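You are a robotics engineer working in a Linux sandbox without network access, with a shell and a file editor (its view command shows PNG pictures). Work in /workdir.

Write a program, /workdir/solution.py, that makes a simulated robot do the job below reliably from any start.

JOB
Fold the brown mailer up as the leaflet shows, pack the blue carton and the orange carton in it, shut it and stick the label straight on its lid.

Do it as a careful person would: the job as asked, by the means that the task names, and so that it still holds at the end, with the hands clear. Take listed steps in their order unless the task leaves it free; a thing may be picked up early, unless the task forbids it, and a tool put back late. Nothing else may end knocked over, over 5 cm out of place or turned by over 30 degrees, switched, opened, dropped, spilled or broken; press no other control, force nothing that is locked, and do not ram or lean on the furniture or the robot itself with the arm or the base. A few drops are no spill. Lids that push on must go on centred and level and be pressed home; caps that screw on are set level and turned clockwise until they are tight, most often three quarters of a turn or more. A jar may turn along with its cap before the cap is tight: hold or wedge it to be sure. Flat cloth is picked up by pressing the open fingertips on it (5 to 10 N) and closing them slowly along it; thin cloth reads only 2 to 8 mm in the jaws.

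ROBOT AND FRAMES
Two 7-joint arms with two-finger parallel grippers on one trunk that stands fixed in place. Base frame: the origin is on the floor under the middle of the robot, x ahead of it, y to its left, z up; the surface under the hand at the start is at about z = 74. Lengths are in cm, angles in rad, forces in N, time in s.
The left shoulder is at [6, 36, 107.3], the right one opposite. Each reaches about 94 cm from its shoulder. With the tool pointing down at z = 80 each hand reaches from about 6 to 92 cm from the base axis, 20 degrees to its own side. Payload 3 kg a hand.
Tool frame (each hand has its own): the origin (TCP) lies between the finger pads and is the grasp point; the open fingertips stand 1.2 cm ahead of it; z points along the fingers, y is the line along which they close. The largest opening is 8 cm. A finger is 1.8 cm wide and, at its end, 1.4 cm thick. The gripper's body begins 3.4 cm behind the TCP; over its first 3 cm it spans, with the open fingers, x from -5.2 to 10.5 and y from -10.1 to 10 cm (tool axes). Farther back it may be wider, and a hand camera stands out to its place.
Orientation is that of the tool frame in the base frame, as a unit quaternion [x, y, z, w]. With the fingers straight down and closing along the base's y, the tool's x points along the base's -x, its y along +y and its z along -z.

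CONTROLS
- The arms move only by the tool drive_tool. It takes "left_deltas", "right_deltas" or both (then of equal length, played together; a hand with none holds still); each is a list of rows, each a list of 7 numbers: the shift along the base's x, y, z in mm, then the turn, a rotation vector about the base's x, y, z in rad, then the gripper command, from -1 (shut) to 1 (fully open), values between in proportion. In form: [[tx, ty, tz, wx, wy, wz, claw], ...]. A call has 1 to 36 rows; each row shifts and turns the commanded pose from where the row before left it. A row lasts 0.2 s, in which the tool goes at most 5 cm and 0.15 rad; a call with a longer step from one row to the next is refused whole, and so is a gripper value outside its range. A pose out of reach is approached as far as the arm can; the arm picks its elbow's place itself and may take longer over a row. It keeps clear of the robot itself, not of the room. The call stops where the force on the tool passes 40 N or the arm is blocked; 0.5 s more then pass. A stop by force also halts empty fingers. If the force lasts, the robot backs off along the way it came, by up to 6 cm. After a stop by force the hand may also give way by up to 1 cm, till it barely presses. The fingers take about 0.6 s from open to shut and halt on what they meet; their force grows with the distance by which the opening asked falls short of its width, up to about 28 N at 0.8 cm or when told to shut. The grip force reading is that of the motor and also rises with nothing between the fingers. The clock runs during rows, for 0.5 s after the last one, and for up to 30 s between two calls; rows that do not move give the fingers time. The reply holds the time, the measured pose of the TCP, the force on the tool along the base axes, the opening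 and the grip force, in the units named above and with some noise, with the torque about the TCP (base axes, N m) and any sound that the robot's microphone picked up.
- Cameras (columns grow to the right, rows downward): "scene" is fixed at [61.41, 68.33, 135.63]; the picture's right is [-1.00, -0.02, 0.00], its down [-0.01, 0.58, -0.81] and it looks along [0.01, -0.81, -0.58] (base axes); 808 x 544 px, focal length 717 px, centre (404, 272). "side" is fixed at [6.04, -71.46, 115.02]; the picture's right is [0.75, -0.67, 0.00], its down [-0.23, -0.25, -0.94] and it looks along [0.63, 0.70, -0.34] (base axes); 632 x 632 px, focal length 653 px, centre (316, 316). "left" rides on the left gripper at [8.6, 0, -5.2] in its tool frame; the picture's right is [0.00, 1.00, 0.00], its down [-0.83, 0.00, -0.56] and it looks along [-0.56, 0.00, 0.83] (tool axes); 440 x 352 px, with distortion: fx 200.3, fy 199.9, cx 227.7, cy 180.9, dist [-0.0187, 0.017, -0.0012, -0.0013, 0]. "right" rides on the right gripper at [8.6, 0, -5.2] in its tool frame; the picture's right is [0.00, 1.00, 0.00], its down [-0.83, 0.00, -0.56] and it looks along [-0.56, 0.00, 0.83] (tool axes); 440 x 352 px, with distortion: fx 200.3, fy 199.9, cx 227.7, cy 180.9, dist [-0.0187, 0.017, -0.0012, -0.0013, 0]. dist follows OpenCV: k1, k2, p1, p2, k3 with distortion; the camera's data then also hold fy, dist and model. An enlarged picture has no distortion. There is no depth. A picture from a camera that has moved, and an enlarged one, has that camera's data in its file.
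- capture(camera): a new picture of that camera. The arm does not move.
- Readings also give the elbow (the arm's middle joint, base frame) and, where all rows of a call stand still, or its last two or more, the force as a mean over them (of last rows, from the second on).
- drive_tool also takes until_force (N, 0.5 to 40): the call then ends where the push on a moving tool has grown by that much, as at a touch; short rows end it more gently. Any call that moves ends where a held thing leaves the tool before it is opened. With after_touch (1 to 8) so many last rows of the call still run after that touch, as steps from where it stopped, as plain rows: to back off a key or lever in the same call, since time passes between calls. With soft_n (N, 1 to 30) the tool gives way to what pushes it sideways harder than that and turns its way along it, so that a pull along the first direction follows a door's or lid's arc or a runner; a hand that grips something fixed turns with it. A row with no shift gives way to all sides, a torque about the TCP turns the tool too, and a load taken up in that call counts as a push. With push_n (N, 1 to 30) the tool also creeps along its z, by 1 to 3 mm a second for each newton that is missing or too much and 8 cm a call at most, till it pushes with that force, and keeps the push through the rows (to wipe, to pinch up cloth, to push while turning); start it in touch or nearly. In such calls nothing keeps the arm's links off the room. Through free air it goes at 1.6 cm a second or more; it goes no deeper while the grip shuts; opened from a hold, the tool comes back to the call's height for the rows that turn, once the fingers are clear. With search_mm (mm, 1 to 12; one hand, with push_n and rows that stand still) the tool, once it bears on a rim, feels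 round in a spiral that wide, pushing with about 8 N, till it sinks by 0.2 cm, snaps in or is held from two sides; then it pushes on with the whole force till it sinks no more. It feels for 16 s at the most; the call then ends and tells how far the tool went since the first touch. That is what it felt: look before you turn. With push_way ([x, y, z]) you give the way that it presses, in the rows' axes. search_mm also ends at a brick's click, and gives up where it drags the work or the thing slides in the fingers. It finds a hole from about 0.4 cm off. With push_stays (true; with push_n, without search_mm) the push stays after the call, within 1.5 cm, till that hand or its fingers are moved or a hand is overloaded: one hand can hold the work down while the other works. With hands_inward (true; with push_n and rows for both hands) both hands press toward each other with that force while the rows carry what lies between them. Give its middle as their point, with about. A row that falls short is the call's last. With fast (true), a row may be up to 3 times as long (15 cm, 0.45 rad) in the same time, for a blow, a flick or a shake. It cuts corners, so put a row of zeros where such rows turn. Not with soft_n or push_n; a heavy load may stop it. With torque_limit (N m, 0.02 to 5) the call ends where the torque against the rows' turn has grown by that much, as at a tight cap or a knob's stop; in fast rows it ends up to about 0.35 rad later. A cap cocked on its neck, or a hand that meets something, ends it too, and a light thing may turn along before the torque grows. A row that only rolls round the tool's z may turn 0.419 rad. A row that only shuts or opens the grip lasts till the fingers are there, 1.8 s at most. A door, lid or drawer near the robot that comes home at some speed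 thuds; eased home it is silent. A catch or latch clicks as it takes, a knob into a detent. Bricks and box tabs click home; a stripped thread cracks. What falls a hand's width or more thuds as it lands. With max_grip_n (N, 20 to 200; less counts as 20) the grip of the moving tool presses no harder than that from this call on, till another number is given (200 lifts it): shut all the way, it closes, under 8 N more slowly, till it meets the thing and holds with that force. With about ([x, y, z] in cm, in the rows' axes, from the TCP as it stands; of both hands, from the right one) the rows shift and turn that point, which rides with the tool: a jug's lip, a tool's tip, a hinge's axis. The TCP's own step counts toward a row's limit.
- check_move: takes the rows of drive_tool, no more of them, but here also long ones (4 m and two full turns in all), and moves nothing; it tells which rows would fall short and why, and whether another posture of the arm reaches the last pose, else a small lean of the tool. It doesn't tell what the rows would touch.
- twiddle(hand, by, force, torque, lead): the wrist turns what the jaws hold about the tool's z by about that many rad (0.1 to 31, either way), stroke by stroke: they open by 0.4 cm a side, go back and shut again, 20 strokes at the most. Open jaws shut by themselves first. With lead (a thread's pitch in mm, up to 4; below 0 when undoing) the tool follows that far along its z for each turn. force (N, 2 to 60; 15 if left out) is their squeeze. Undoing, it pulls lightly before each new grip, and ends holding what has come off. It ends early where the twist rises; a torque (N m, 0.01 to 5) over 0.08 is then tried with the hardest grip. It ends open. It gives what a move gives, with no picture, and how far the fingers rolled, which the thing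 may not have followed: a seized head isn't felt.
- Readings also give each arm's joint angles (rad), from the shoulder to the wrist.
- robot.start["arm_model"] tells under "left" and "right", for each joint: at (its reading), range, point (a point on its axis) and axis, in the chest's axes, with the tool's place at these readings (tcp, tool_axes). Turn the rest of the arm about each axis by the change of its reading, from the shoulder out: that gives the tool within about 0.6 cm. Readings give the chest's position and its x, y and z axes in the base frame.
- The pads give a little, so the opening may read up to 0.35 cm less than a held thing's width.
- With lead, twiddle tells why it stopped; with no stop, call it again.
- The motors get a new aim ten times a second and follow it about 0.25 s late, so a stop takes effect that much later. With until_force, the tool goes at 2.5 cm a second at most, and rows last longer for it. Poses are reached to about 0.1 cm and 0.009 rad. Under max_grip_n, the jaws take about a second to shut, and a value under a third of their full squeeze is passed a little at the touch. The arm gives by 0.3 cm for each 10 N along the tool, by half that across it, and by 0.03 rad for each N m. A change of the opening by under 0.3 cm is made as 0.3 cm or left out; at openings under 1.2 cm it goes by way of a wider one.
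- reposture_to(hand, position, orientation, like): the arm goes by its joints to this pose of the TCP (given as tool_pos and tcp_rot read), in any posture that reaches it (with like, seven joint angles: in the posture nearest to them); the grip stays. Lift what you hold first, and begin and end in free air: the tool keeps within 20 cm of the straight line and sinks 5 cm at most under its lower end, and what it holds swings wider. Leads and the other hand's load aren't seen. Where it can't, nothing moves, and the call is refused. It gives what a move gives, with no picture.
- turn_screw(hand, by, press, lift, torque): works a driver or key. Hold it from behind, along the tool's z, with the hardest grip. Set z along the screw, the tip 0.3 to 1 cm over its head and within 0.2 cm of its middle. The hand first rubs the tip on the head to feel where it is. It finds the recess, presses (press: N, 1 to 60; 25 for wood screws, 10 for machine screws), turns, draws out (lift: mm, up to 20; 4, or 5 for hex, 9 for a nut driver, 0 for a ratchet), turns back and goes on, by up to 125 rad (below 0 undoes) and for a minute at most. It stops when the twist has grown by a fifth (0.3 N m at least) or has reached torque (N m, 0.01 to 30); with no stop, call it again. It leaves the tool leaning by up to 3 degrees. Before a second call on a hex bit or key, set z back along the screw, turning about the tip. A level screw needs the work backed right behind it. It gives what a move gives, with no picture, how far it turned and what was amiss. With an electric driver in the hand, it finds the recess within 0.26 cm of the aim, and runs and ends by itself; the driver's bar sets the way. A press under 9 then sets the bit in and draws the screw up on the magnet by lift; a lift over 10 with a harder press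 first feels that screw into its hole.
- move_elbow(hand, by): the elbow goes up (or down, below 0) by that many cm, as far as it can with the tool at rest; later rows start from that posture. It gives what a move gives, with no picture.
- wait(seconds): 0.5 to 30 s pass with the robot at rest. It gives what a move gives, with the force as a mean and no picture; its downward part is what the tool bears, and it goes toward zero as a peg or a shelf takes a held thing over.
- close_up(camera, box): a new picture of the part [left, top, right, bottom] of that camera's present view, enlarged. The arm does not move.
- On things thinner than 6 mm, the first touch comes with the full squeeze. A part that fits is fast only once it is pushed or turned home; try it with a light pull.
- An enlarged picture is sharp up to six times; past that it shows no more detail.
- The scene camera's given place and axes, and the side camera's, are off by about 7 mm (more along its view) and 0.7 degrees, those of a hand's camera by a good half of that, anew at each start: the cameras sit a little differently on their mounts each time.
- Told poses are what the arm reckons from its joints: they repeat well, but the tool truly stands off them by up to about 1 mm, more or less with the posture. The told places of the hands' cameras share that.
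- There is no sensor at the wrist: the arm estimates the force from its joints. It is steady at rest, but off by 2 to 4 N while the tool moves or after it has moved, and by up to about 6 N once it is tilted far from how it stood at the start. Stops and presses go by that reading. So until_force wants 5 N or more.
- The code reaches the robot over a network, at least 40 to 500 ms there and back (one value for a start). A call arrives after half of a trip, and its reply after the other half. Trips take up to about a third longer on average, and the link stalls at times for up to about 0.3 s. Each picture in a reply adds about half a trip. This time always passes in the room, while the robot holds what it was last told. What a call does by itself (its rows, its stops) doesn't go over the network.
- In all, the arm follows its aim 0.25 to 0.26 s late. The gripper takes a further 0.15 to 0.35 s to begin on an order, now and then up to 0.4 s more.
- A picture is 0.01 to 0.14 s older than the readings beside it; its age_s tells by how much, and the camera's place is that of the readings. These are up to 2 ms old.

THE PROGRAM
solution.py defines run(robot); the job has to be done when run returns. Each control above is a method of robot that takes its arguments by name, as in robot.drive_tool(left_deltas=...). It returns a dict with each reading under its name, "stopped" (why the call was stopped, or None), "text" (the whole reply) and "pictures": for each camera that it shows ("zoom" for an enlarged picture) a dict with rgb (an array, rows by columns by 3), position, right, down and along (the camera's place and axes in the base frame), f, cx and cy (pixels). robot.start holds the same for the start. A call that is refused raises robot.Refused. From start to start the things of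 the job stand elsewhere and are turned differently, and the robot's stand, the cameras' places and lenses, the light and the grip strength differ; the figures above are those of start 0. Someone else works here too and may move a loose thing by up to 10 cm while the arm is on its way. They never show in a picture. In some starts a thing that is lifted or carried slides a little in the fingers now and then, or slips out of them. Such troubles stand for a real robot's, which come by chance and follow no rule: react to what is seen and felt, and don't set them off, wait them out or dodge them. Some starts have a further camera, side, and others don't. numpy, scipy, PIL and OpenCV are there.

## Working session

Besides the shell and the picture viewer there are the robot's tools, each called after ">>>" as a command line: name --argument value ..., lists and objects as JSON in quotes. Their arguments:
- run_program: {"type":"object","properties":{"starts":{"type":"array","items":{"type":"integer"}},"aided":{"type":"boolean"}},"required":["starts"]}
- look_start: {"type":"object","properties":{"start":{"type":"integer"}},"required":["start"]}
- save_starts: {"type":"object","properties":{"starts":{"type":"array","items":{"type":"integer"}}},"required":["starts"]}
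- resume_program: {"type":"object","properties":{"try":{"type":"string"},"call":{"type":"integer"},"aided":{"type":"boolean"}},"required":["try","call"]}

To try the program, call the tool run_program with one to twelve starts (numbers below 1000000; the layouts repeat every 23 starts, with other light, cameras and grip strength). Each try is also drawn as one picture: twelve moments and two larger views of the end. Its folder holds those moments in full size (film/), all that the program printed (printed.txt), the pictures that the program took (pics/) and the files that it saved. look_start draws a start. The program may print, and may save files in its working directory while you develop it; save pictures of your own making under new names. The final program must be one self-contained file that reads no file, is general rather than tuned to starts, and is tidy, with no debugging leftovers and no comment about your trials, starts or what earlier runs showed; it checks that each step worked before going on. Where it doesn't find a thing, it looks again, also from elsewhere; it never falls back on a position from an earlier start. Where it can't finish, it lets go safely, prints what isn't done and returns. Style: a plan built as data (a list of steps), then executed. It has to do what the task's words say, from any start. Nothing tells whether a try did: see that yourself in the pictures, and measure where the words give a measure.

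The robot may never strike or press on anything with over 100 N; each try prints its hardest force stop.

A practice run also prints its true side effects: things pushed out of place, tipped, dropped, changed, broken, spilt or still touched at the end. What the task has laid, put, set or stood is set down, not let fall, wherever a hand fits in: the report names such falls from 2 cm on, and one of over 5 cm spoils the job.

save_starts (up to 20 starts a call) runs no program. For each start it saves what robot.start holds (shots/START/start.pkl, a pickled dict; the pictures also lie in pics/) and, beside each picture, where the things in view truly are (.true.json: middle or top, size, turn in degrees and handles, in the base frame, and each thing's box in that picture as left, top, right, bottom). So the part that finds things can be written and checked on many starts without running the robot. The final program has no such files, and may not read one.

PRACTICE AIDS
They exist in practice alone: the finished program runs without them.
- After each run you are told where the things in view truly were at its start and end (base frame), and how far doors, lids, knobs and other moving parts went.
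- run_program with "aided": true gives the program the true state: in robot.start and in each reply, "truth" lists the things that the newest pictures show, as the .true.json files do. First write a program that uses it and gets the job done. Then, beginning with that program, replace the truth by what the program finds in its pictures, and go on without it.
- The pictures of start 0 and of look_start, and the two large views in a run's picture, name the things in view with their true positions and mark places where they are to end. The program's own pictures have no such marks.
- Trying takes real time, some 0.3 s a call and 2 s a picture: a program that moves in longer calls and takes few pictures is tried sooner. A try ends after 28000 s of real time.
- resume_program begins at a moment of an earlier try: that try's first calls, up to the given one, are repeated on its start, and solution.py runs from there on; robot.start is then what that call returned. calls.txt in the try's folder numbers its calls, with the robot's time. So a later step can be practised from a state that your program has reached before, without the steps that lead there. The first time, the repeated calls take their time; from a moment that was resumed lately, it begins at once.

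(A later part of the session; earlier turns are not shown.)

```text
truly, at the start (base frame, cm): brown mailer middle [65.1, 11.4, 74.1], turned -172.0 degrees; blue carton middle [64.4, -39.7, 75.1], turned 129.0 degrees; brown mailer inside top [65.1, 11.0, 74.3], turned -172.0 degrees; orange carton middle [69.6, -29.4, 75.1], turned 2.0 degrees; label middle [60.0, 31.5, 81.5], turned -106.0 degrees; brown mailer right front ear middle [53.2, 17.7, 74.1], turned to -0.0 degrees (shut 90.0, open 0.0); brown mailer right wall top middle [50.7, 9.4, 74.1], turned to 0.0 degrees (shut 90.0, open 0.0); brown mailer right outer wall middle [53.7, 9.8, 74.1], turned to -0.0 degrees (shut 90.0, open 0.0); brown mailer right inner wall middle [47.8, 9.0, 74.1], turned to 0.0 degrees (shut 90.0, open 0.0); brown mailer right lid wing middle [57.8, -5.8, 74.1], turned to 0.0 degrees (shut 90.0, open 0.0); label feeder middle [64.3, 30.3, 77.7], turned -106.0 degrees; brown mailer tuck flap middle [68.4, -11.8, 74.1], turned to -0.0 degrees (shut 90.0, open 0.0); brown mailer front wall middle [63.9, 19.4, 74.1], turned to 0.0 degrees (shut 90.0, open 0.0); brown mailer right back ear middle [55.4, 2.1, 74.1], turned to 0.0 degrees (shut 90.0, open 0.0); brown mailer lid middle [67.3, -4.4, 74.1], turned to -0.0 degrees (shut 90.0, open 0.0); brown mailer back wall middle [66.2, 3.4, 74.1], turned to -0.0 degrees (shut 90.0, open 0.0)
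truly, at the end (base frame, cm): brown mailer middle [57.2, -5.0, 74.1], turned -91.0 degrees; blue carton middle [57.8, -0.7, 75.4], turned 87.0 degrees; brown mailer inside top [57.6, -5.0, 74.3], turned -91.0 degrees; orange carton middle [57.5, -7.6, 75.4], turned 89.0 degrees; label middle [57.2, -8.1, 79.4], turned -91.0 degrees; label feeder middle [64.4, 30.3, 77.7], turned -106.0 degrees; brown mailer left wall top middle [57.3, 3.5, 79.5], turned to 84.2 degrees (shut 90.0, open 0.0); brown mailer right wall top middle [57.1, -13.5, 79.5], turned to 88.6 degrees (shut 90.0, open 0.0); brown mailer left back ear middle [60.3, 3.5, 76.6], turned to 89.5 degrees (shut 90.0, open 0.0); brown mailer left outer wall middle [57.3, 3.8, 76.8], turned to 89.5 degrees (shut 90.0, open 0.0); brown mailer right back ear middle [60.1, -13.6, 76.6], turned to 89.5 degrees (shut 90.0, open 0.0); brown mailer right outer wall middle [57.0, -13.9, 76.8], turned to 89.5 degrees (shut 90.0, open 0.0); brown mailer left lid wing middle [57.3, 2.7, 77.3], turned to 88.8 degrees (shut 90.0, open 0.0); brown mailer left inner wall middle [57.3, 3.1, 76.9], turned to 95.0 degrees (shut 90.0, open 0.0); brown mailer right lid wing middle [57.1, -12.7, 77.3], turned to 88.8 degrees (shut 90.0, open 0.0); brown mailer right inner wall middle [57.1, -13.1, 76.9], turned to 90.6 degrees (shut 90.0, open 0.0)
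truly, parts that move: brown mailer right front ear turns from 90 (shut) to 0 (open) degrees: -0 at the start, -27.9 to 146.6 on the way, 89.5 at the end; brown mailer right wall top turns from 90 (shut) to 0 (open) degrees: 0 at the start, -0.4 to 98.9 on the way, 88.6 at the end; brown mailer right outer wall turns from 90 (shut) to 0 (open) degrees: -0 at the start, -0.6 to 90 on the way, 89.5 at the end; brown mailer right inner wall turns from 90 (shut) to 0 (open) degrees: 0 at the start, 0 to 96.2 on the way, 90.6 at the end; brown mailer right lid wing turns from 90 (shut) to 0 (open) degrees: 0 at the start, -10.7 to 153.2 on the way, 88.8 at the end; brown mailer tuck flap turns from 90 (shut) to 0 (open) degrees: -0 at the start, -0 to 102.7 on the way, 88 at the end; brown mailer front wall turns from 90 (shut) to 0 (open) degrees: 0 at the start, 0 to 146.8 on the way, 89.3 at the end; brown mailer right back ear turns from 90 (shut) to 0 (open) degrees: 0 at the start, -31.3 to 147.5 on the way, 89.5 at the end
END

start 228: the program ran to its end; ended at 432 s after 188 calls; force stops 3, the hardest at 45 N; side effects: none; picture: runs/082_start228/film.png
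truly, at the start (base frame, cm): brown mailer middle [63.8, -27.7, 74.1], turned -18.0 degrees; blue carton middle [66.2, -44.7, 75.1], turned 90.0 degrees; brown mailer inside top [63.9, -27.3, 74.3], turned -18.0 degrees; orange carton middle [78.2, -45.1, 75.1], turned -164.0 degrees; label middle [71.6, 23.8, 81.5], turned -76.0 degrees; brown mailer tuck flap middle [71.1, -5.4, 74.1], turned to -0.0 degrees (shut 90.0, open 0.0); brown mailer left front ear middle [51.0, -31.8, 74.1], turned to -0.0 degrees (shut 90.0, open 0.0); brown mailer left lid wing middle [59.6, -9.4, 74.1], turned to 0.0 degrees (shut 90.0, open 0.0); brown mailer lid middle [68.7, -12.5, 74.1], turned to -0.0 degrees (shut 90.0, open 0.0); brown mailer left inner wall middle [47.2, -22.2, 74.1], turned to -0.0 degrees (shut 90.0, open 0.0); brown mailer left wall top middle [50.0, -23.2, 74.1], turned to -0.0 degrees (shut 90.0, open 0.0); brown mailer left outer wall middle [52.9, -24.1, 74.1], turned to -0.0 degrees (shut 90.0, open 0.0); label feeder middle [76.1, 24.8, 77.7], turned -76.0 degrees; brown mailer right lid wing middle [77.9, -15.4, 74.1], turned to 0.0 degrees (shut 90.0, open 0.0); brown mailer front wall middle [61.3, -35.3, 74.1], turned to 0.0 degrees (shut 90.0, open 0.0); brown mailer back wall middle [66.3, -20.0, 74.1], turned to -0.0 degrees (shut 90.0, open 0.0)
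truly, at the end (base frame, cm): brown mailer middle [56.4, -8.3, 74.1], turned -89.0 degrees; blue carton middle [66.2, -44.7, 75.1], turned 90.0 degrees; brown mailer inside top [56.8, -8.3, 74.3], turned -89.0 degrees; orange carton middle [78.2, -45.1, 75.1], turned -164.0 degrees; label middle [71.6, 23.8, 81.5], turned -76.0 degrees; brown mailer left lid wing middle [64.4, 1.5, 84.1], turned to -0.4 degrees (shut 90.0, open 0.0); brown mailer right lid wing middle [63.3, -16.9, 84.2], turned to 55.3 degrees (shut 90.0, open 0.0); brown mailer left inner wall middle [56.1, 2.5, 80.6], turned to 56.5 degrees (shut 90.0, open 0.0); brown mailer left wall top middle [56.1, 4.2, 78.4], turned to 29.0 degrees (shut 90.0, open 0.0); brown mailer right inner wall middle [56.8, -25.7, 74.4], turned to 1.2 degrees (shut 90.0, open 0.0); brown mailer right back ear middle [61.2, -16.9, 77.5], turned to 85.2 degrees (shut 90.0, open 0.0); brown mailer left back ear middle [60.7, 0.5, 77.5], turned to 84.9 degrees (shut 90.0, open 0.0); brown mailer right wall top middle [56.7, -22.8, 74.2], turned to 1.1 degrees (shut 90.0, open 0.0); label feeder middle [76.1, 24.8, 77.7], turned -76.0 degrees; brown mailer left outer wall middle [56.1, 2.3, 76.1], turned to 47.3 degrees (shut 90.0, open 0.0); brown mailer tuck flap middle [65.0, -8.1, 91.5], turned to 0.0 degrees (shut 90.0, open 0.0)
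truly, parts that move: brown mailer tuck flap turns from 90 (shut) to 0 (open) degrees: -0 at the start, -0 to -0 on the way, 0 at the end; brown mailer left front ear turns from 90 (shut) to 0 (open) degrees: -0 at the start, -30.2 to 148.8 on the way, 86.6 at the end; brown mailer left lid wing turns from 90 (shut) to 0 (open) degrees: 0 at the start, -0.4 to 0.5 on the way, -0.4 at the end; brown mailer lid turns from 90 (shut) to 0 (open) degrees: -0 at the start, -0 to 31.3 on the way, 26.3 at the end; brown mailer left inner wall turns from 90 (shut) to 0 (open) degrees: -0 at the start, -0 to 106.2 on the way, 56.5 at the end; brown mailer left wall top turns from 90 (shut) to 0 (open) degrees: -0 at the start, -0.5 to 56.2 on the way, 29 at the end; brown mailer left outer wall turns from 90 (shut) to 0 (open) degrees: -0 at the start, -0.3 to 90.6 on the way, 47.3 at the end; brown mailer right lid wing turns from 90 (shut) to 0 (open) degrees: 0 at the start, 0 to 117.3 on the way, 55.3 at the end
GAVE UP fold and lock the left side every try has failed

start 229: the program ran to its end; ended at 657 s after 309 calls; force stops 0; side effects: none; picture: runs/082_start229/film.png
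truly, at the start (base frame, cm): brown mailer middle [67.6, -6.8, 74.1], turned 44.0 degrees; blue carton middle [75.2, -34.5, 75.1], turned -40.0 degrees; brown mailer inside top [67.3, -6.5, 74.3], turned 44.0 degrees; orange carton middle [55.2, -30.7, 75.1], turned 101.0 degrees; label middle [77.2, 30.5, 81.5], turned -93.0 degrees; brown mailer right lid wing middle [63.3, 11.5, 74.1], turned to 0.0 degrees (shut 90.0, open 0.0); brown mailer left inner wall middle [55.1, -18.9, 74.1], turned to 0.0 degrees (shut 90.0, open 0.0); brown mailer left wall top middle [57.2, -16.9, 74.1], turned to 0.0 degrees (shut 90.0, open 0.0); brown mailer right back ear middle [69.9, 6.5, 74.1], turned to 0.0 degrees (shut 90.0, open 0.0); brown mailer left outer wall middle [59.4, -14.8, 74.1], turned to -0.0 degrees (shut 90.0, open 0.0); brown mailer tuck flap middle [51.3, 10.1, 74.1], turned to -0.0 degrees (shut 90.0, open 0.0); label feeder middle [81.8, 30.2, 77.7], turned -93.0 degrees; brown mailer lid middle [56.5, 4.7, 74.1], turned to -0.0 degrees (shut 90.0, open 0.0); brown mailer left front ear middle [65.4, -20.0, 74.1], turned to -0.0 degrees (shut 90.0, open 0.0); brown mailer left back ear middle [54.3, -8.7, 74.1], turned to 0.0 degrees (shut 90.0, open 0.0); brown mailer back wall middle [62.0, -1.0, 74.1], turned to -0.0 degrees (shut 90.0, open 0.0)
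truly, at the end (base frame, cm): brown mailer middle [58.7, 8.2, 74.1], turned -89.0 degrees; blue carton middle [58.8, 12.2, 75.4], turned -90.0 degrees; brown mailer inside top [59.1, 8.2, 74.3], turned -89.0 degrees; orange carton middle [59.0, 5.7, 75.4], turned 91.0 degrees; label middle [58.7, 4.9, 79.4], turned -89.0 degrees; brown mailer left wall top middle [58.6, 16.7, 79.5], turned to 89.3 degrees (shut 90.0, open 0.0); brown mailer right wall top middle [58.7, -0.4, 79.4], turned to 90.5 degrees (shut 90.0, open 0.0); brown mailer left back ear middle [61.6, 16.7, 76.6], turned to 89.5 degrees (shut 90.0, open 0.0); brown mailer left outer wall middle [58.6, 17.0, 76.8], turned to 89.5 degrees (shut 90.0, open 0.0); brown mailer right outer wall middle [58.7, -0.7, 76.8], turned to 89.5 degrees (shut 90.0, open 0.0); brown mailer right back ear middle [61.7, -0.3, 76.6], turned to 89.5 degrees (shut 90.0, open 0.0); brown mailer left lid wing middle [58.6, 15.9, 77.3], turned to 88.8 degrees (shut 90.0, open 0.0); brown mailer right lid wing middle [58.8, 0.4, 77.3], turned to 88.8 degrees (shut 90.0, open 0.0); brown mailer left inner wall middle [58.6, 16.3, 76.9], turned to 89.9 degrees (shut 90.0, open 0.0); brown mailer right inner wall middle [58.7, 0.0, 76.8], turned to 88.7 degrees (shut 90.0, open 0.0); brown mailer right front ear middle [55.7, -0.4, 76.7], turned to 89.5 degrees (shut 90.0, open 0.0)
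truly, parts that move: brown mailer right lid wing turns from 90 (shut) to 0 (open) degrees: 0 at the start, -10.4 to 154.4 on the way, 88.8 at the end; brown mailer left inner wall turns from 90 (shut) to 0 (open) degrees: 0 at the start, -0.5 to 99 on the way, 89.9 at the end; brown mailer left wall top turns from 90 (shut) to 0 (open) degrees: 0 at the start, -0.6 to 98.2 on the way, 89.3 at the end; brown mailer right back ear turns from 90 (shut) to 0 (open) degrees: 0 at the start, -37.4 to 145.1 on the way, 89.5 at the end; brown mailer left outer wall turns from 90 (shut) to 0 (open) degrees: -0 at the start, -0.4 to 90 on the way, 89.5 at the end; brown mailer tuck flap turns from 90 (shut) to 0 (open) degrees: -0 at the start, -0 to 102.6 on the way, 88 at the end; brown mailer lid turns from 90 (shut) to 0 (open) degrees: -0 at the start, -20.3 to 91.5 on the way, 91.5 at the end; brown mailer left front ear turns from 90 (shut) to 0 (open) degrees: -0 at the start, -30.6 to 146.9 on the way, 89.5 at the end
END

start 230: the program ran to its end; ended at 871 s after 363 calls; force stops 3, the hardest at 40 N; side effects: none; picture: runs/082_start230/film.png
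truly, at the start (base frame, cm): brown mailer middle [59.4, -3.4, 74.1], turned -157.0 degrees; blue carton middle [61.6, -42.2, 75.1], turned 76.0 degrees; brown mailer inside top [59.6, -3.8, 74.3], turned -157.0 degrees; orange carton middle [51.9, -35.5, 75.1], turned 75.0 degrees; label middle [69.2, 24.1, 81.5], turned -77.0 degrees; brown mailer front wall middle [56.3, 4.0, 74.1], turned to 0.0 degrees (shut 90.0, open 0.0); brown mailer left front ear middle [66.4, 8.1, 74.1], turned to -0.0 degrees (shut 90.0, open 0.0); label feeder middle [73.6, 25.2, 77.7], turned -77.0 degrees; brown mailer right lid wing middle [56.7, -21.9, 74.1], turned to 0.0 degrees (shut 90.0, open 0.0); brown mailer right back ear middle [52.5, -14.9, 74.1], turned to 0.0 degrees (shut 90.0, open 0.0); brown mailer right front ear middle [46.3, -0.3, 74.1], turned to -0.0 degrees (shut 90.0, open 0.0); brown mailer right inner wall middle [43.3, -10.1, 74.1], turned to -0.0 degrees (shut 90.0, open 0.0); brown mailer right wall top middle [46.0, -9.0, 74.1], turned to -0.0 degrees (shut 90.0, open 0.0); brown mailer right outer wall middle [48.8, -7.9, 74.1], turned to -0.0 degrees (shut 90.0, open 0.0); brown mailer left outer wall middle [70.0, 1.0, 74.1], turned to -0.0 degrees (shut 90.0, open 0.0); brown mailer left wall top middle [72.8, 2.2, 74.1], turned to 0.0 degrees (shut 90.0, open 0.0)
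truly, at the end (base frame, cm): brown mailer middle [57.0, -5.0, 74.1], turned -91.0 degrees; blue carton middle [57.5, -0.7, 75.4], turned 88.0 degrees; brown mailer inside top [57.4, -5.0, 74.3], turned -91.0 degrees; orange carton middle [57.4, -7.6, 75.4], turned 89.0 degrees; label middle [57.1, -8.0, 79.4], turned -90.0 degrees; label feeder middle [73.6, 25.2, 77.7], turned -77.0 degrees; brown mailer left wall top middle [57.2, 3.5, 79.5], turned to 89.9 degrees (shut 90.0, open 0.0); brown mailer right wall top middle [56.9, -13.5, 79.5], turned to 90.1 degrees (shut 90.0, open 0.0); brown mailer right back ear middle [59.9, -13.6, 76.6], turned to 89.5 degrees (shut 90.0, open 0.0); brown mailer left outer wall middle [57.2, 3.9, 76.8], turned to 89.5 degrees (shut 90.0, open 0.0); brown mailer right outer wall middle [56.9, -13.8, 76.8], turned to 89.5 degrees (shut 90.0, open 0.0); brown mailer left lid wing middle [57.2, 2.7, 77.3], turned to 88.8 degrees (shut 90.0, open 0.0); brown mailer left inner wall middle [57.2, 3.1, 76.9], turned to 89.3 degrees (shut 90.0, open 0.0); brown mailer right lid wing middle [56.9, -12.7, 77.3], turned to 88.8 degrees (shut 90.0, open 0.0); brown mailer right inner wall middle [56.9, -13.1, 76.8], turned to 89.2 degrees (shut 90.0, open 0.0); brown mailer left front ear middle [54.1, 3.6, 76.7], turned to 89.5 degrees (shut 90.0, open 0.0)
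truly, parts that move: brown mailer front wall turns from 90 (shut) to 0 (open) degrees: 0 at the start, -0.4 to 146.8 on the way, 89.4 at the end; brown mailer left front ear turns from 90 (shut) to 0 (open) degrees: -0 at the start, -28.1 to 149.3 on the way, 89.5 at the end; brown mailer right lid wing turns from 90 (shut) to 0 (open) degrees: 0 at the start, -10.8 to 153.3 on the way, 88.8 at the end; brown mailer right back ear turns from 90 (shut) to 0 (open) degrees: 0 at the start, -28.1 to 144.6 on the way, 89.5 at the end; brown mailer right front ear turns from 90 (shut) to 0 (open) degrees: -0 at the start, -28.1 to 147.3 on the way, 89.5 at the end; brown mailer right inner wall turns from 90 (shut) to 0 (open) degrees: -0 at the start, -0 to 99.7 on the way, 89.2 at the end; brown mailer right wall top turns from 90 (shut) to 0 (open) degrees: -0 at the start, -0.4 to 99.2 on the way, 90.1 at the end; brown mailer right outer wall turns from 90 (shut) to 0 (open) degrees: -0 at the start, -0 to 90.4 on the way, 89.5 at the end
END
```

```bash
cd /workdir; for s in 222 225 228; do echo "## $s"; sed -n '/== 10/,$p' runs/082_start$s/log.txt | grep -v -E "go_home|let_go" | sed -E 's/stopped in row ([0-9]+) \((.)[a-z]+ hand\): the force on the tool passed.*/40N row\1 \2/; s/<fold_side:[0-9]+//; s/w[08]\.0//g' | cut -c1-200 | head -26; done
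```

```text
## 222
== 10 fold and lock the left side (call 166)
167 330s take_wall:1163 R[-3,0,0]w6.0 fw=80
169 332s take_wall:1165 R[-1,0,0]w2.0 
170 334s take_wall:1166 R[0,0,0]w0.3 fw=88 bw=71 l=0 Lfe=84 Rfe=84 M=(57.3,-4.2,0.2,-89)
171 335s nudge_lid:1509 L[3,8,9] R[-6,-8,2]w0.4 fw=90 bw=62 l=5 Lw=29 M=(57.6,-5.2,0.1,-95)
172 339s nudge_lid:1510 L[1,-1,-2] fw=92 bw=74 l=-1 Lw=78 M=(57.4,-4.2,0.7,-90,t5)
173 341s nudge_lid:1511 L[0,-2,0] fw=88 bw=61 Lw=41 M=(57.3,-4.2,0.2,-89)
174 344s hook_flap:1525 L[-1,0,1]w4.5 bw=62
175 346s hook_flap:1526 L[0,-2,-1]w4.5 R[-2,0,-2]w0.3 fw=81 Ro=5 Ri=2 M=(57.3,-4.6,4.3,-89,t16)
176 348s hook_flap:1527 L[-1,-2,-1]w4.6 fw=80 Lo=3 Lt=1 Li=1
177 350s hook_flap:1529 L[1,-1,0]w3.6 R[-1,-1,-1]w0.3 fw=88 Lo=47 Lt=8 Li=6 Ro=1 Ri=1 M=(57.4,-4.2,0.2,-90)
178 356s hook_flap:1531 L[-3,0,7]w2.1 bw=63 Lfe=91 Lbe=98 Lo=91 Lt=54 Li=48 M=(57.3,-4.1,0.2,-89)
179 358s hook_flap:1532 L[1,-2,-1]w2.1 Lfe=85 Lbe=86 Lo=50 Lt=29 Li=23
180 362s fold_side:1499 L[1,0,0]w4.6 bw=64 Lfe=88 Lo=81 Lt=43 Li=31
181 366s fold_side:1501 L[-7,1,22]w3.1 Lfe=89 Lbe=89 Lo=89 Lt=30 Li=106 M=(57.3,-4.1,0.1,-89)
182 367s press_side:1552<lock_side:1537 L[-10,-3,31]w2.9 Lfe=90 Lbe=90 Lo=90 Lt=28 Li=112
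183 371s press_side:1554<lock_side:1537 L[-8,-7,32]w2.4 Lt=30 Li=113
184 373s press_side:1556<lock_side:1537 L[-1,0,2]w2.6 Lfe=89 Lbe=89 Lo=89 Lt=28 Li=110 M=(57.4,-4.1,0.2,-89,t1) left hand out of reach, approached as far as the arm can: row 1 (row 1: the arm can't ta
PRINT Could not fold and lock the left side this time: a pose is out of reach.
191 384s look:1226 Rt=1
LOOK 384s err [ 0.06 -0.09 -0.04] Lfe=85(+12) Lo=50 Lt=29 Li=64 Lw=41 Rbe=86(-7)
192 390s take_wall:1163 R[-2,-2,1]w5.9 bw=65
194 392s take_wall:1165 R[-2,-1,-2]w1.9 
195 393s take_wall:1166 R[-2,-2,-1]w0.3 fw=88 M=(57.4,-4.1,0.2,-89)
196 395s nudge_lid:1509 L[0,1,0] l=0 Lw=46 M=(57.3,-4.1,0.2,-89)
197 399s nudge_lid:1510 L[5,2,-1] fw=93 bw=88 l=8 Li=67 Lw=9 M=(57.1,-4.1,0.7,-88,t5)
## 225
== 10 fold and lock the left side (call 171)
172 412s take_wall:1163 R[-1,0,-4]w6.0 fw=80
174 414s take_wall:1165 R[-2,0,-2]w2.0 bw=67 Rw=61 M=(60.4,8.4,0.1,-89)
175 416s take_wall:1166 R[-2,1,0]w0.3 fw=88 bw=58 Lbe=85 Rw=60 M=(59.8,8.1,0.1,-92)
176 418s nudge_lid:1509 L[-1,2,1] M=(59.8,8.1,0.2,-92)
177 422s nudge_lid:1510 L[0,2,1] bw=52 l=26 Lw=-1
178 424s nudge_lid:1511 L[1,1,1] bw=58
179 428s hook_flap:1525 L[0,1,1]w4.5 
180 430s hook_flap:1526 L[-1,1,2]w4.5 R[0,2,-5]w0.3 fw=82 Ro=5 Rt=2 Ri=2 M=(59.8,7.6,4.3,-92,t15)
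181 431s hook_flap:1527 L[-1,1,-2]w4.5 Lo=3 Lt=1 Li=1
182 434s hook_flap:1529 L[-1,4,0]w3.6 R[2,1,0]w0.3 fw=88 Lo=45 Lt=8 Li=7 Ro=1 Rt=1 M=(59.9,8.0,0.2,-93)
183 441s hook_flap:1531 L[-3,2,11]w2.1 bw=60 Lfe=91 Lbe=98 Lo=91 Lt=54 Li=43 M=(59.9,8.1,0.1,-93)
184 443s hook_flap:1532 L[-1,0,1]w2.1 Lfe=88 Lbe=86 Lo=49 Lt=28 Li=21 M=(59.9,8.1,0.2,-92)
185 446s fold_side:1499 L[0,1,1]w4.6 Lo=80 Lt=43 Li=29
186 449s fold_side:1501 L[-1,0,6]w4.9 Lfe=89 Lbe=89 Lo=86 Lt=58 Li=38 M=(59.9,8.1,0.1,-92) left hand out of reach, approached as far as the arm can: row 7 (row 7: the arm would meet the other arm; sho
PRINT Could not fold and lock the left side this time: a pose is out of reach.
LOOK 464s err [-0.09  0.1  -0.46] Lfe=88(+14) Lo=50(+16) Lt=28(-21) Li=20(-22) Rfe=85(-7) Rw=60
195 470s take_wall:1163 R[0,1,-3]w6.0 bw=61
197 472s take_wall:1165 R[-2,1,-3]w2.0 fw=86
198 474s take_wall:1166 R[-2,1,-4]w0.3 fw=88 M=(59.7,8.1,0.2,-92)
199 475s nudge_lid:1509 L[0,2,1] Lbe=85
200 480s nudge_lid:1510 L[-1,2,1] 
201 482s nudge_lid:1511 L[0,0,1] bw=58
202 485s hook_flap:1525 L[0,1,3]w3.0 
203 487s hook_flap:1526 L[0,1,3]w3.0 R[1,0,-2]w0.3 
204 488s hook_flap:1527 L[-1,2,0]w3.0 Lo=65 Lt=34 Li=23
## 228
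== 10 fold and lock the left side (call 125)
126 307s take_wall:1163 R[0,0,1]w6.0 fw=80
128 310s take_wall:1165 R[1,-2,0]w1.9 bw=67 l=28 Rw=60 M=(56.7,-7.6,0.1,-85)
129 311s take_wall:1166 R[1,-1,1]w0.3 fw=88 bw=60 Rbe=85 Rw=59 M=(56.2,-7.9,0.2,-88)
130 313s nudge_lid:1509 L[1,1,1] M=(56.1,-7.9,0.2,-88)
131 317s nudge_lid:1510 L[0,-1,2] bw=52 l=27 M=(56.2,-7.9,0.2,-88)
132 320s nudge_lid:1511 L[0,-2,2] bw=58
133 323s hook_flap:1525 L[-1,-2,1]w4.5 
134 325s hook_flap:1526 L[0,-1,2]w4.5 R[0,0,1]w0.3 fw=82 Ro=5 Rt=2 Ri=2 M=(56.2,-8.3,4.3,-89,t16)
135 326s hook_flap:1527 L[1,0,-1]w4.5 Lo=2 Lt=1
136 328s hook_flap:1529 L[0,0,0]w3.5 R[-2,-2,3]w0.3 fw=88 Lo=44 Lt=8 Li=7 Ro=1 Rt=1 M=(56.3,-7.9,0.2,-89)
137 335s hook_flap:1531 L[-2,1,10]w2.1 bw=60 Lfe=92 Lbe=99 Lo=91 Lt=56 Li=39 M=(56.2,-7.9,0.1,-89)
138 337s hook_flap:1532 L[0,-1,0]w2.1 Lfe=87 Lbe=86 Lo=49 Lt=28 Li=18 M=(56.2,-7.9,0.2,-89)
139 340s fold_side:1499 L[1,1,2]w4.6 Lfe=88 Lo=81 Lt=44 Li=26 M=(56.2,-7.9,0.2,-88)
140 344s fold_side:1501 L[-4,-6,24]w3.0 bw=62 Lfe=89 Lbe=89 Lo=89 Lt=35 Li=100 M=(56.2,-7.8,0.1,-88)
141 345s press_side:1552<lock_side:1537 L[-1,-1,5]w2.8 Lbe=90 Lt=30 Li=105 M=(56.3,-7.8,0.1,-88) STOP 40N row3 l
PRINT Could not fold and lock the left side this time: 40N row3 l
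LOOK 357s err [ 0.09  0.07 -0.01] bw=63 l=27 Lfe=89(+7) Lo=88(-33) Lt=29(-35) Li=56(+33) Rfe=88(-6) Rbe=85(-7) Rw=56
153 363s take_wall:1163 R[0,0,1]w6.0 fw=87 Lfe=87
155 366s take_wall:1165 R[-1,-1,0]w2.0 Lo=50 M=(56.3,-8.2,0.2,-89)
156 367s take_wall:1166 R[-1,-1,1]w0.3 fw=88 M=(56.4,-8.3,0.2,-89)
157 369s nudge_lid:1509 L[0,0,1] 
158 373s nudge_lid:1510 L[-1,0,1] 
159 376s nudge_lid:1511 L[0,-1,0] bw=58 Rw=55
160 380s fold_side:1499 L[0,0,1]w4.6 
161 383s fold_side:1501 L[0,2,7]w4.3 Lbe=87 Lo=54 Lt=42 Li=71 M=(56.4,-8.4,0.2,-89) STOP 40N row10 l
```

```bash
cd /workdir && for s in 222 225 228 219; do echo "## $s"; sed -n '/== 9/,/nudge_lid/p' runs/082_start$s/log.txt | grep -E "=|LOOK" | sed -E 's/stopped in row ([0-9]+) \((.)[a-z]+ hand\): the force on the tool passed.*/40N row\1 \2/; s/<fold_(side|ears):[0-9]+//; s/w[08]\.0//g; s/STOP.*changed.*/touch/' | cut -c1-170 ; done; sed -n 1160,1167p solution.py
```

```text
## 222
== 9 fold the left ears in (call 148)
155 300s fold_ears:1464 L[-1,0,0] R[-6,-2,16] fw=81 Lbe=148
157 304s fold_ears:1466 L[0,-2,-1] R[-4,-1,16] Lbe=86
159 313s fold_ears:1469 L[2,-1,1] R[-4,0,16] fw=85 Lfe=146 M=(57.3,-4.1,0.1,-89)
161 317s fold_ears:1470 L[0,-2,-1] R[-3,0,15] Lfe=85 M=(57.3,-4.1,0.2,-89)
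LOOK 325s err [ 0.05  0.03 -0.22] Lfe=85 Lbe=86 Rbe=86(-7)
== 10 fold and lock the left side (call 166)
167 330s take_wall:1163 R[-3,0,0]w6.0 fw=80
170 334s take_wall:1166 R[0,0,0]w0.3 fw=88 bw=71 l=0 Lfe=84 Rfe=84 M=(57.3,-4.2,0.2,-89)
171 335s nudge_lid:1509 L[3,8,9] R[-6,-8,2]w0.4 fw=90 bw=62 l=5 Lw=29 M=(57.6,-5.2,0.1,-95)
## 225
== 9 fold the left ears in (call 154)
158 369s land:1157<hold_down:1152 R[1,1,0] Ro=0 touch
160 374s fold_ears:1463 L[1,2,2] R[-4,0,16] bw=65 Lbe=-11 Ro=1 M=(59.9,8.6,0.3,-92,t1)
161 382s fold_ears:1464 L[0,1,3] R[-4,0,16] bw=70 Lbe=146 Ro=0 M=(59.9,8.6,0.1,-92)
163 386s fold_ears:1466 L[0,-1,1] R[-4,0,15] Lbe=86 M=(59.9,8.6,0.2,-92)
165 396s fold_ears:1469 L[0,3,0] R[-4,0,15] fw=84 Lfe=151 M=(60.0,8.6,0.2,-92)
167 400s fold_ears:1470 L[0,1,0] R[-3,0,14] Lfe=88
LOOK 406s err [-0.06  0.14  0.05] Lfe=88 Lbe=86 Rfe=85(-6) Rw=66(-6)
== 10 fold and lock the left side (call 171)
172 412s take_wall:1163 R[-1,0,-4]w6.0 fw=80
174 414s take_wall:1165 R[-2,0,-2]w2.0 bw=67 Rw=61 M=(60.4,8.4,0.1,-89)
175 416s take_wall:1166 R[-2,1,0]w0.3 fw=88 bw=58 Lbe=85 Rw=60 M=(59.8,8.1,0.1,-92)
176 418s nudge_lid:1509 L[-1,2,1] M=(59.8,8.1,0.2,-92)
## 228
== 9 fold the left ears in (call 107)
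113 268s fold_ears:1463 L[1,1,2] R[-3,1,15]w7.9 bw=65 Ro=1 M=(56.0,-7.3,0.3,-88,t1)
114 276s fold_ears:1464 L[-2,0,0] R[-3,0,15]w7.9 fw=76 bw=70 l=26 Lbe=147 Ro=0 M=(56.0,-7.3,0.2,-88)
116 280s fold_ears:1466 L[0,-1,-1] R[-3,0,15]w7.9 Lbe=86
118 290s fold_ears:1469 L[1,2,1] R[-2,2,15]w7.9 fw=85 Lfe=149 M=(56.1,-7.2,0.1,-89)
120 294s fold_ears:1470 L[1,1,0] R[-1,2,14]w7.9 Lfe=87 M=(56.1,-7.2,0.2,-89)
LOOK 302s err [ 0.09 -0.02  0.6 ] Lfe=87 Lbe=86 Rbe=86(-7) Rw=66(-6)
== 10 fold and lock the left side (call 125)
126 307s take_wall:1163 R[0,0,1]w6.0 fw=80
128 310s take_wall:1165 R[1,-2,0]w1.9 bw=67 l=28 Rw=60 M=(56.7,-7.6,0.1,-85)
129 311s take_wall:1166 R[1,-1,1]w0.3 fw=88 bw=60 Rbe=85 Rw=59 M=(56.2,-7.9,0.2,-88)
130 313s nudge_lid:1509 L[1,1,1] M=(56.1,-7.9,0.2,-88)
## 219
== 9 fold the left ears in (call 126)
130 267s land:1157<hold_down:1152 R[2,-3,3] Rt=0 Ri=0 touch
132 271s fold_ears:1463 L[-1,2,-2] R[-2,-2,15] bw=76 Ro=1 M=(57.2,-14.1,0.3,-90,t1)
133 279s fold_ears:1464 L[-2,2,-1] R[-2,-2,16] fw=81 bw=77 Lbe=149 Ro=0 M=(57.2,-14.1,0.1,-90)
135 282s fold_ears:1466 L[0,1,-1] R[-1,-2,15] Lbe=87 M=(57.2,-14.1,0.2,-90)
136 284s fold_ears:1468 L[-1,0,-1] R[-2,-2,16] M=(57.2,-14.1,0.1,-90)
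137 292s fold_ears:1469 L[-2,1,0] R[-1,-2,15] fw=86 Lfe=147 M=(57.3,-14.1,0.1,-90)
139 296s fold_ears:1470 L[0,1,-2] R[-3,-2,18] Lfe=86
140 298s fold_ears:1472 R[1,-2,0] M=(57.3,-14.1,0.2,-90)
LOOK 304s err [ 0.12 -0.02 -0.24] Lfe=86 Lbe=87
== 10 fold and lock the left side (call 144)
145 309s take_wall:1163 R[1,-2,2]w6.0 fw=81
148 313s take_wall:1166 R[2,-2,1]w0.3 fw=88 l=0 M=(57.4,-14.2,0.2,-90)
149 315s nudge_lid:1509 L[-1,2,-2] bw=78
    def take_wall(self, hand, grip, other_way=None):
        """Come from above and in front, and shut the fingers on the front wall."""
        before = grip.shifted(y=-2).opened(6)
        self.move(hand, [before.shifted(x=8, z=12), before.shifted(z=7)], other_way)
        self.confirm(hand)
        self.move(hand, [before, grip.opened(2)], speed=10)
        self.move(hand, [grip], dwell=0.2)
        if not 0.08 < self.arms.pose(hand).gap < 0.7:
```

```bash
cd /workdir; ls; ls runs | tail -15; cat lg.py; wc -l src/*.py
```

```text
__pycache__
arms.py
b.py
ch.py
dev.py
dry.py
ds.py
e1.py
e10.py
e11.py
e12.py
e13.py
e14.py
e15.py
e16.py
e17.py
e18.py
e19.py
e2.py
e20.py
e21.py
e22.py
e23.py
e24.py
e25.py
e26.py
e27.py
e3.py
e4.py
e5.py
e6.py
e7.py
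e8.py
e9.py
ed.py
ex.py
geom.py
gx.py
ka.py
kin.py
lay.py
lg.py
lib.py
mk.sh
mon.py
ortho.py
pics
runs
s1.py
s2.py
shots
show.py
solution.py
src
src_076
start0
t1.py
t10.py
t11.py
t12.py
t13.py
t14.py
t15.py
t16.py
t17.py
t18.py
t19.py
t2.py
t20.py
t21.py
t22.py
t23.py
t24.py
t25.py
t26.py
t27.py
t28.py
t29.py
t3.py
t30.py
t31.py
t32.py
t33.py
t34.py
t35.py
t36.py
t37.py
t38.py
t39.py
t4.py
t40.py
t41.py
t42.py
t43.py
t44.py
t45.py
t46.py
t47.py
t48.py
t49.py
t5.py
t50.py
t6.py
t7.py
t8.py
t9.py
tr.py
trk.py
v
x_label.py
080_start197
081_start199
081_start203
082_start219
082_start220
082_start221
082_start222
082_start223
082_start224
082_start225
082_start226
082_start227
082_start228
082_start229
082_start230
"""lg.py RUN [from] [to] : compact log; from/to are call numbers; 's' = summary"""
import sys,glob,re
for d in sorted(glob.glob(f'runs/{sys.argv[1]}*')):
    a=sys.argv[2:]; summary=a[:1]==['s']; lo,hi=(0,9999) if summary else ([int(x) for x in a]+[0,9999][len(a):]); n=0; print('#####',d[5:]); pend=None
    for l in open(d+'/log.txt'):
        l=l.rstrip(); m=re.match(r'(\d+) \d+s ',l)
        if m: n=int(m[1])
        if not lo<=n<=hi: continue
        l=re.sub(r'STOP stopped in row (\d+) \((\w)\w+ hand\): the force on the tool changed.*',r'touch',l)
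        l=re.sub(r'stopped in row (\d+) \((\w)\w+ hand\): the force on the tool passed.*',r'40N row\1 \2',l)
        l=re.sub(r'np.float64\(([^)]*)\)',r'\1',l); l=re.sub(r' \d+s ',' ',l,count=1) if m else l; l=re.sub(r'(hold_down|take_wall|go_home|let_go|set_down|leave_wall|pick):\d+<\w+',r'\1',l)
        if l.startswith('=='): pend=l; continue
        if m and not re.search('STOP|reach|HEARD|REFUSED',l) and (summary or '=' not in l): continue
        if l.startswith('PRINT Could') and '40N' in l or summary and l.endswith('touch'): continue
        if pend: print(pend); pend=None
        print(l.replace('w8.0','').replace('w0.0','')[:200])
  116 src/p1.py
   70 src/p2.py
  168 src/p3.py
  186 src/p4.py
  125 src/p5.py
  215 src/p6.py
  201 src/p7.py
  589 src/p8.py
   70 src/p9.py
 1740 total
```

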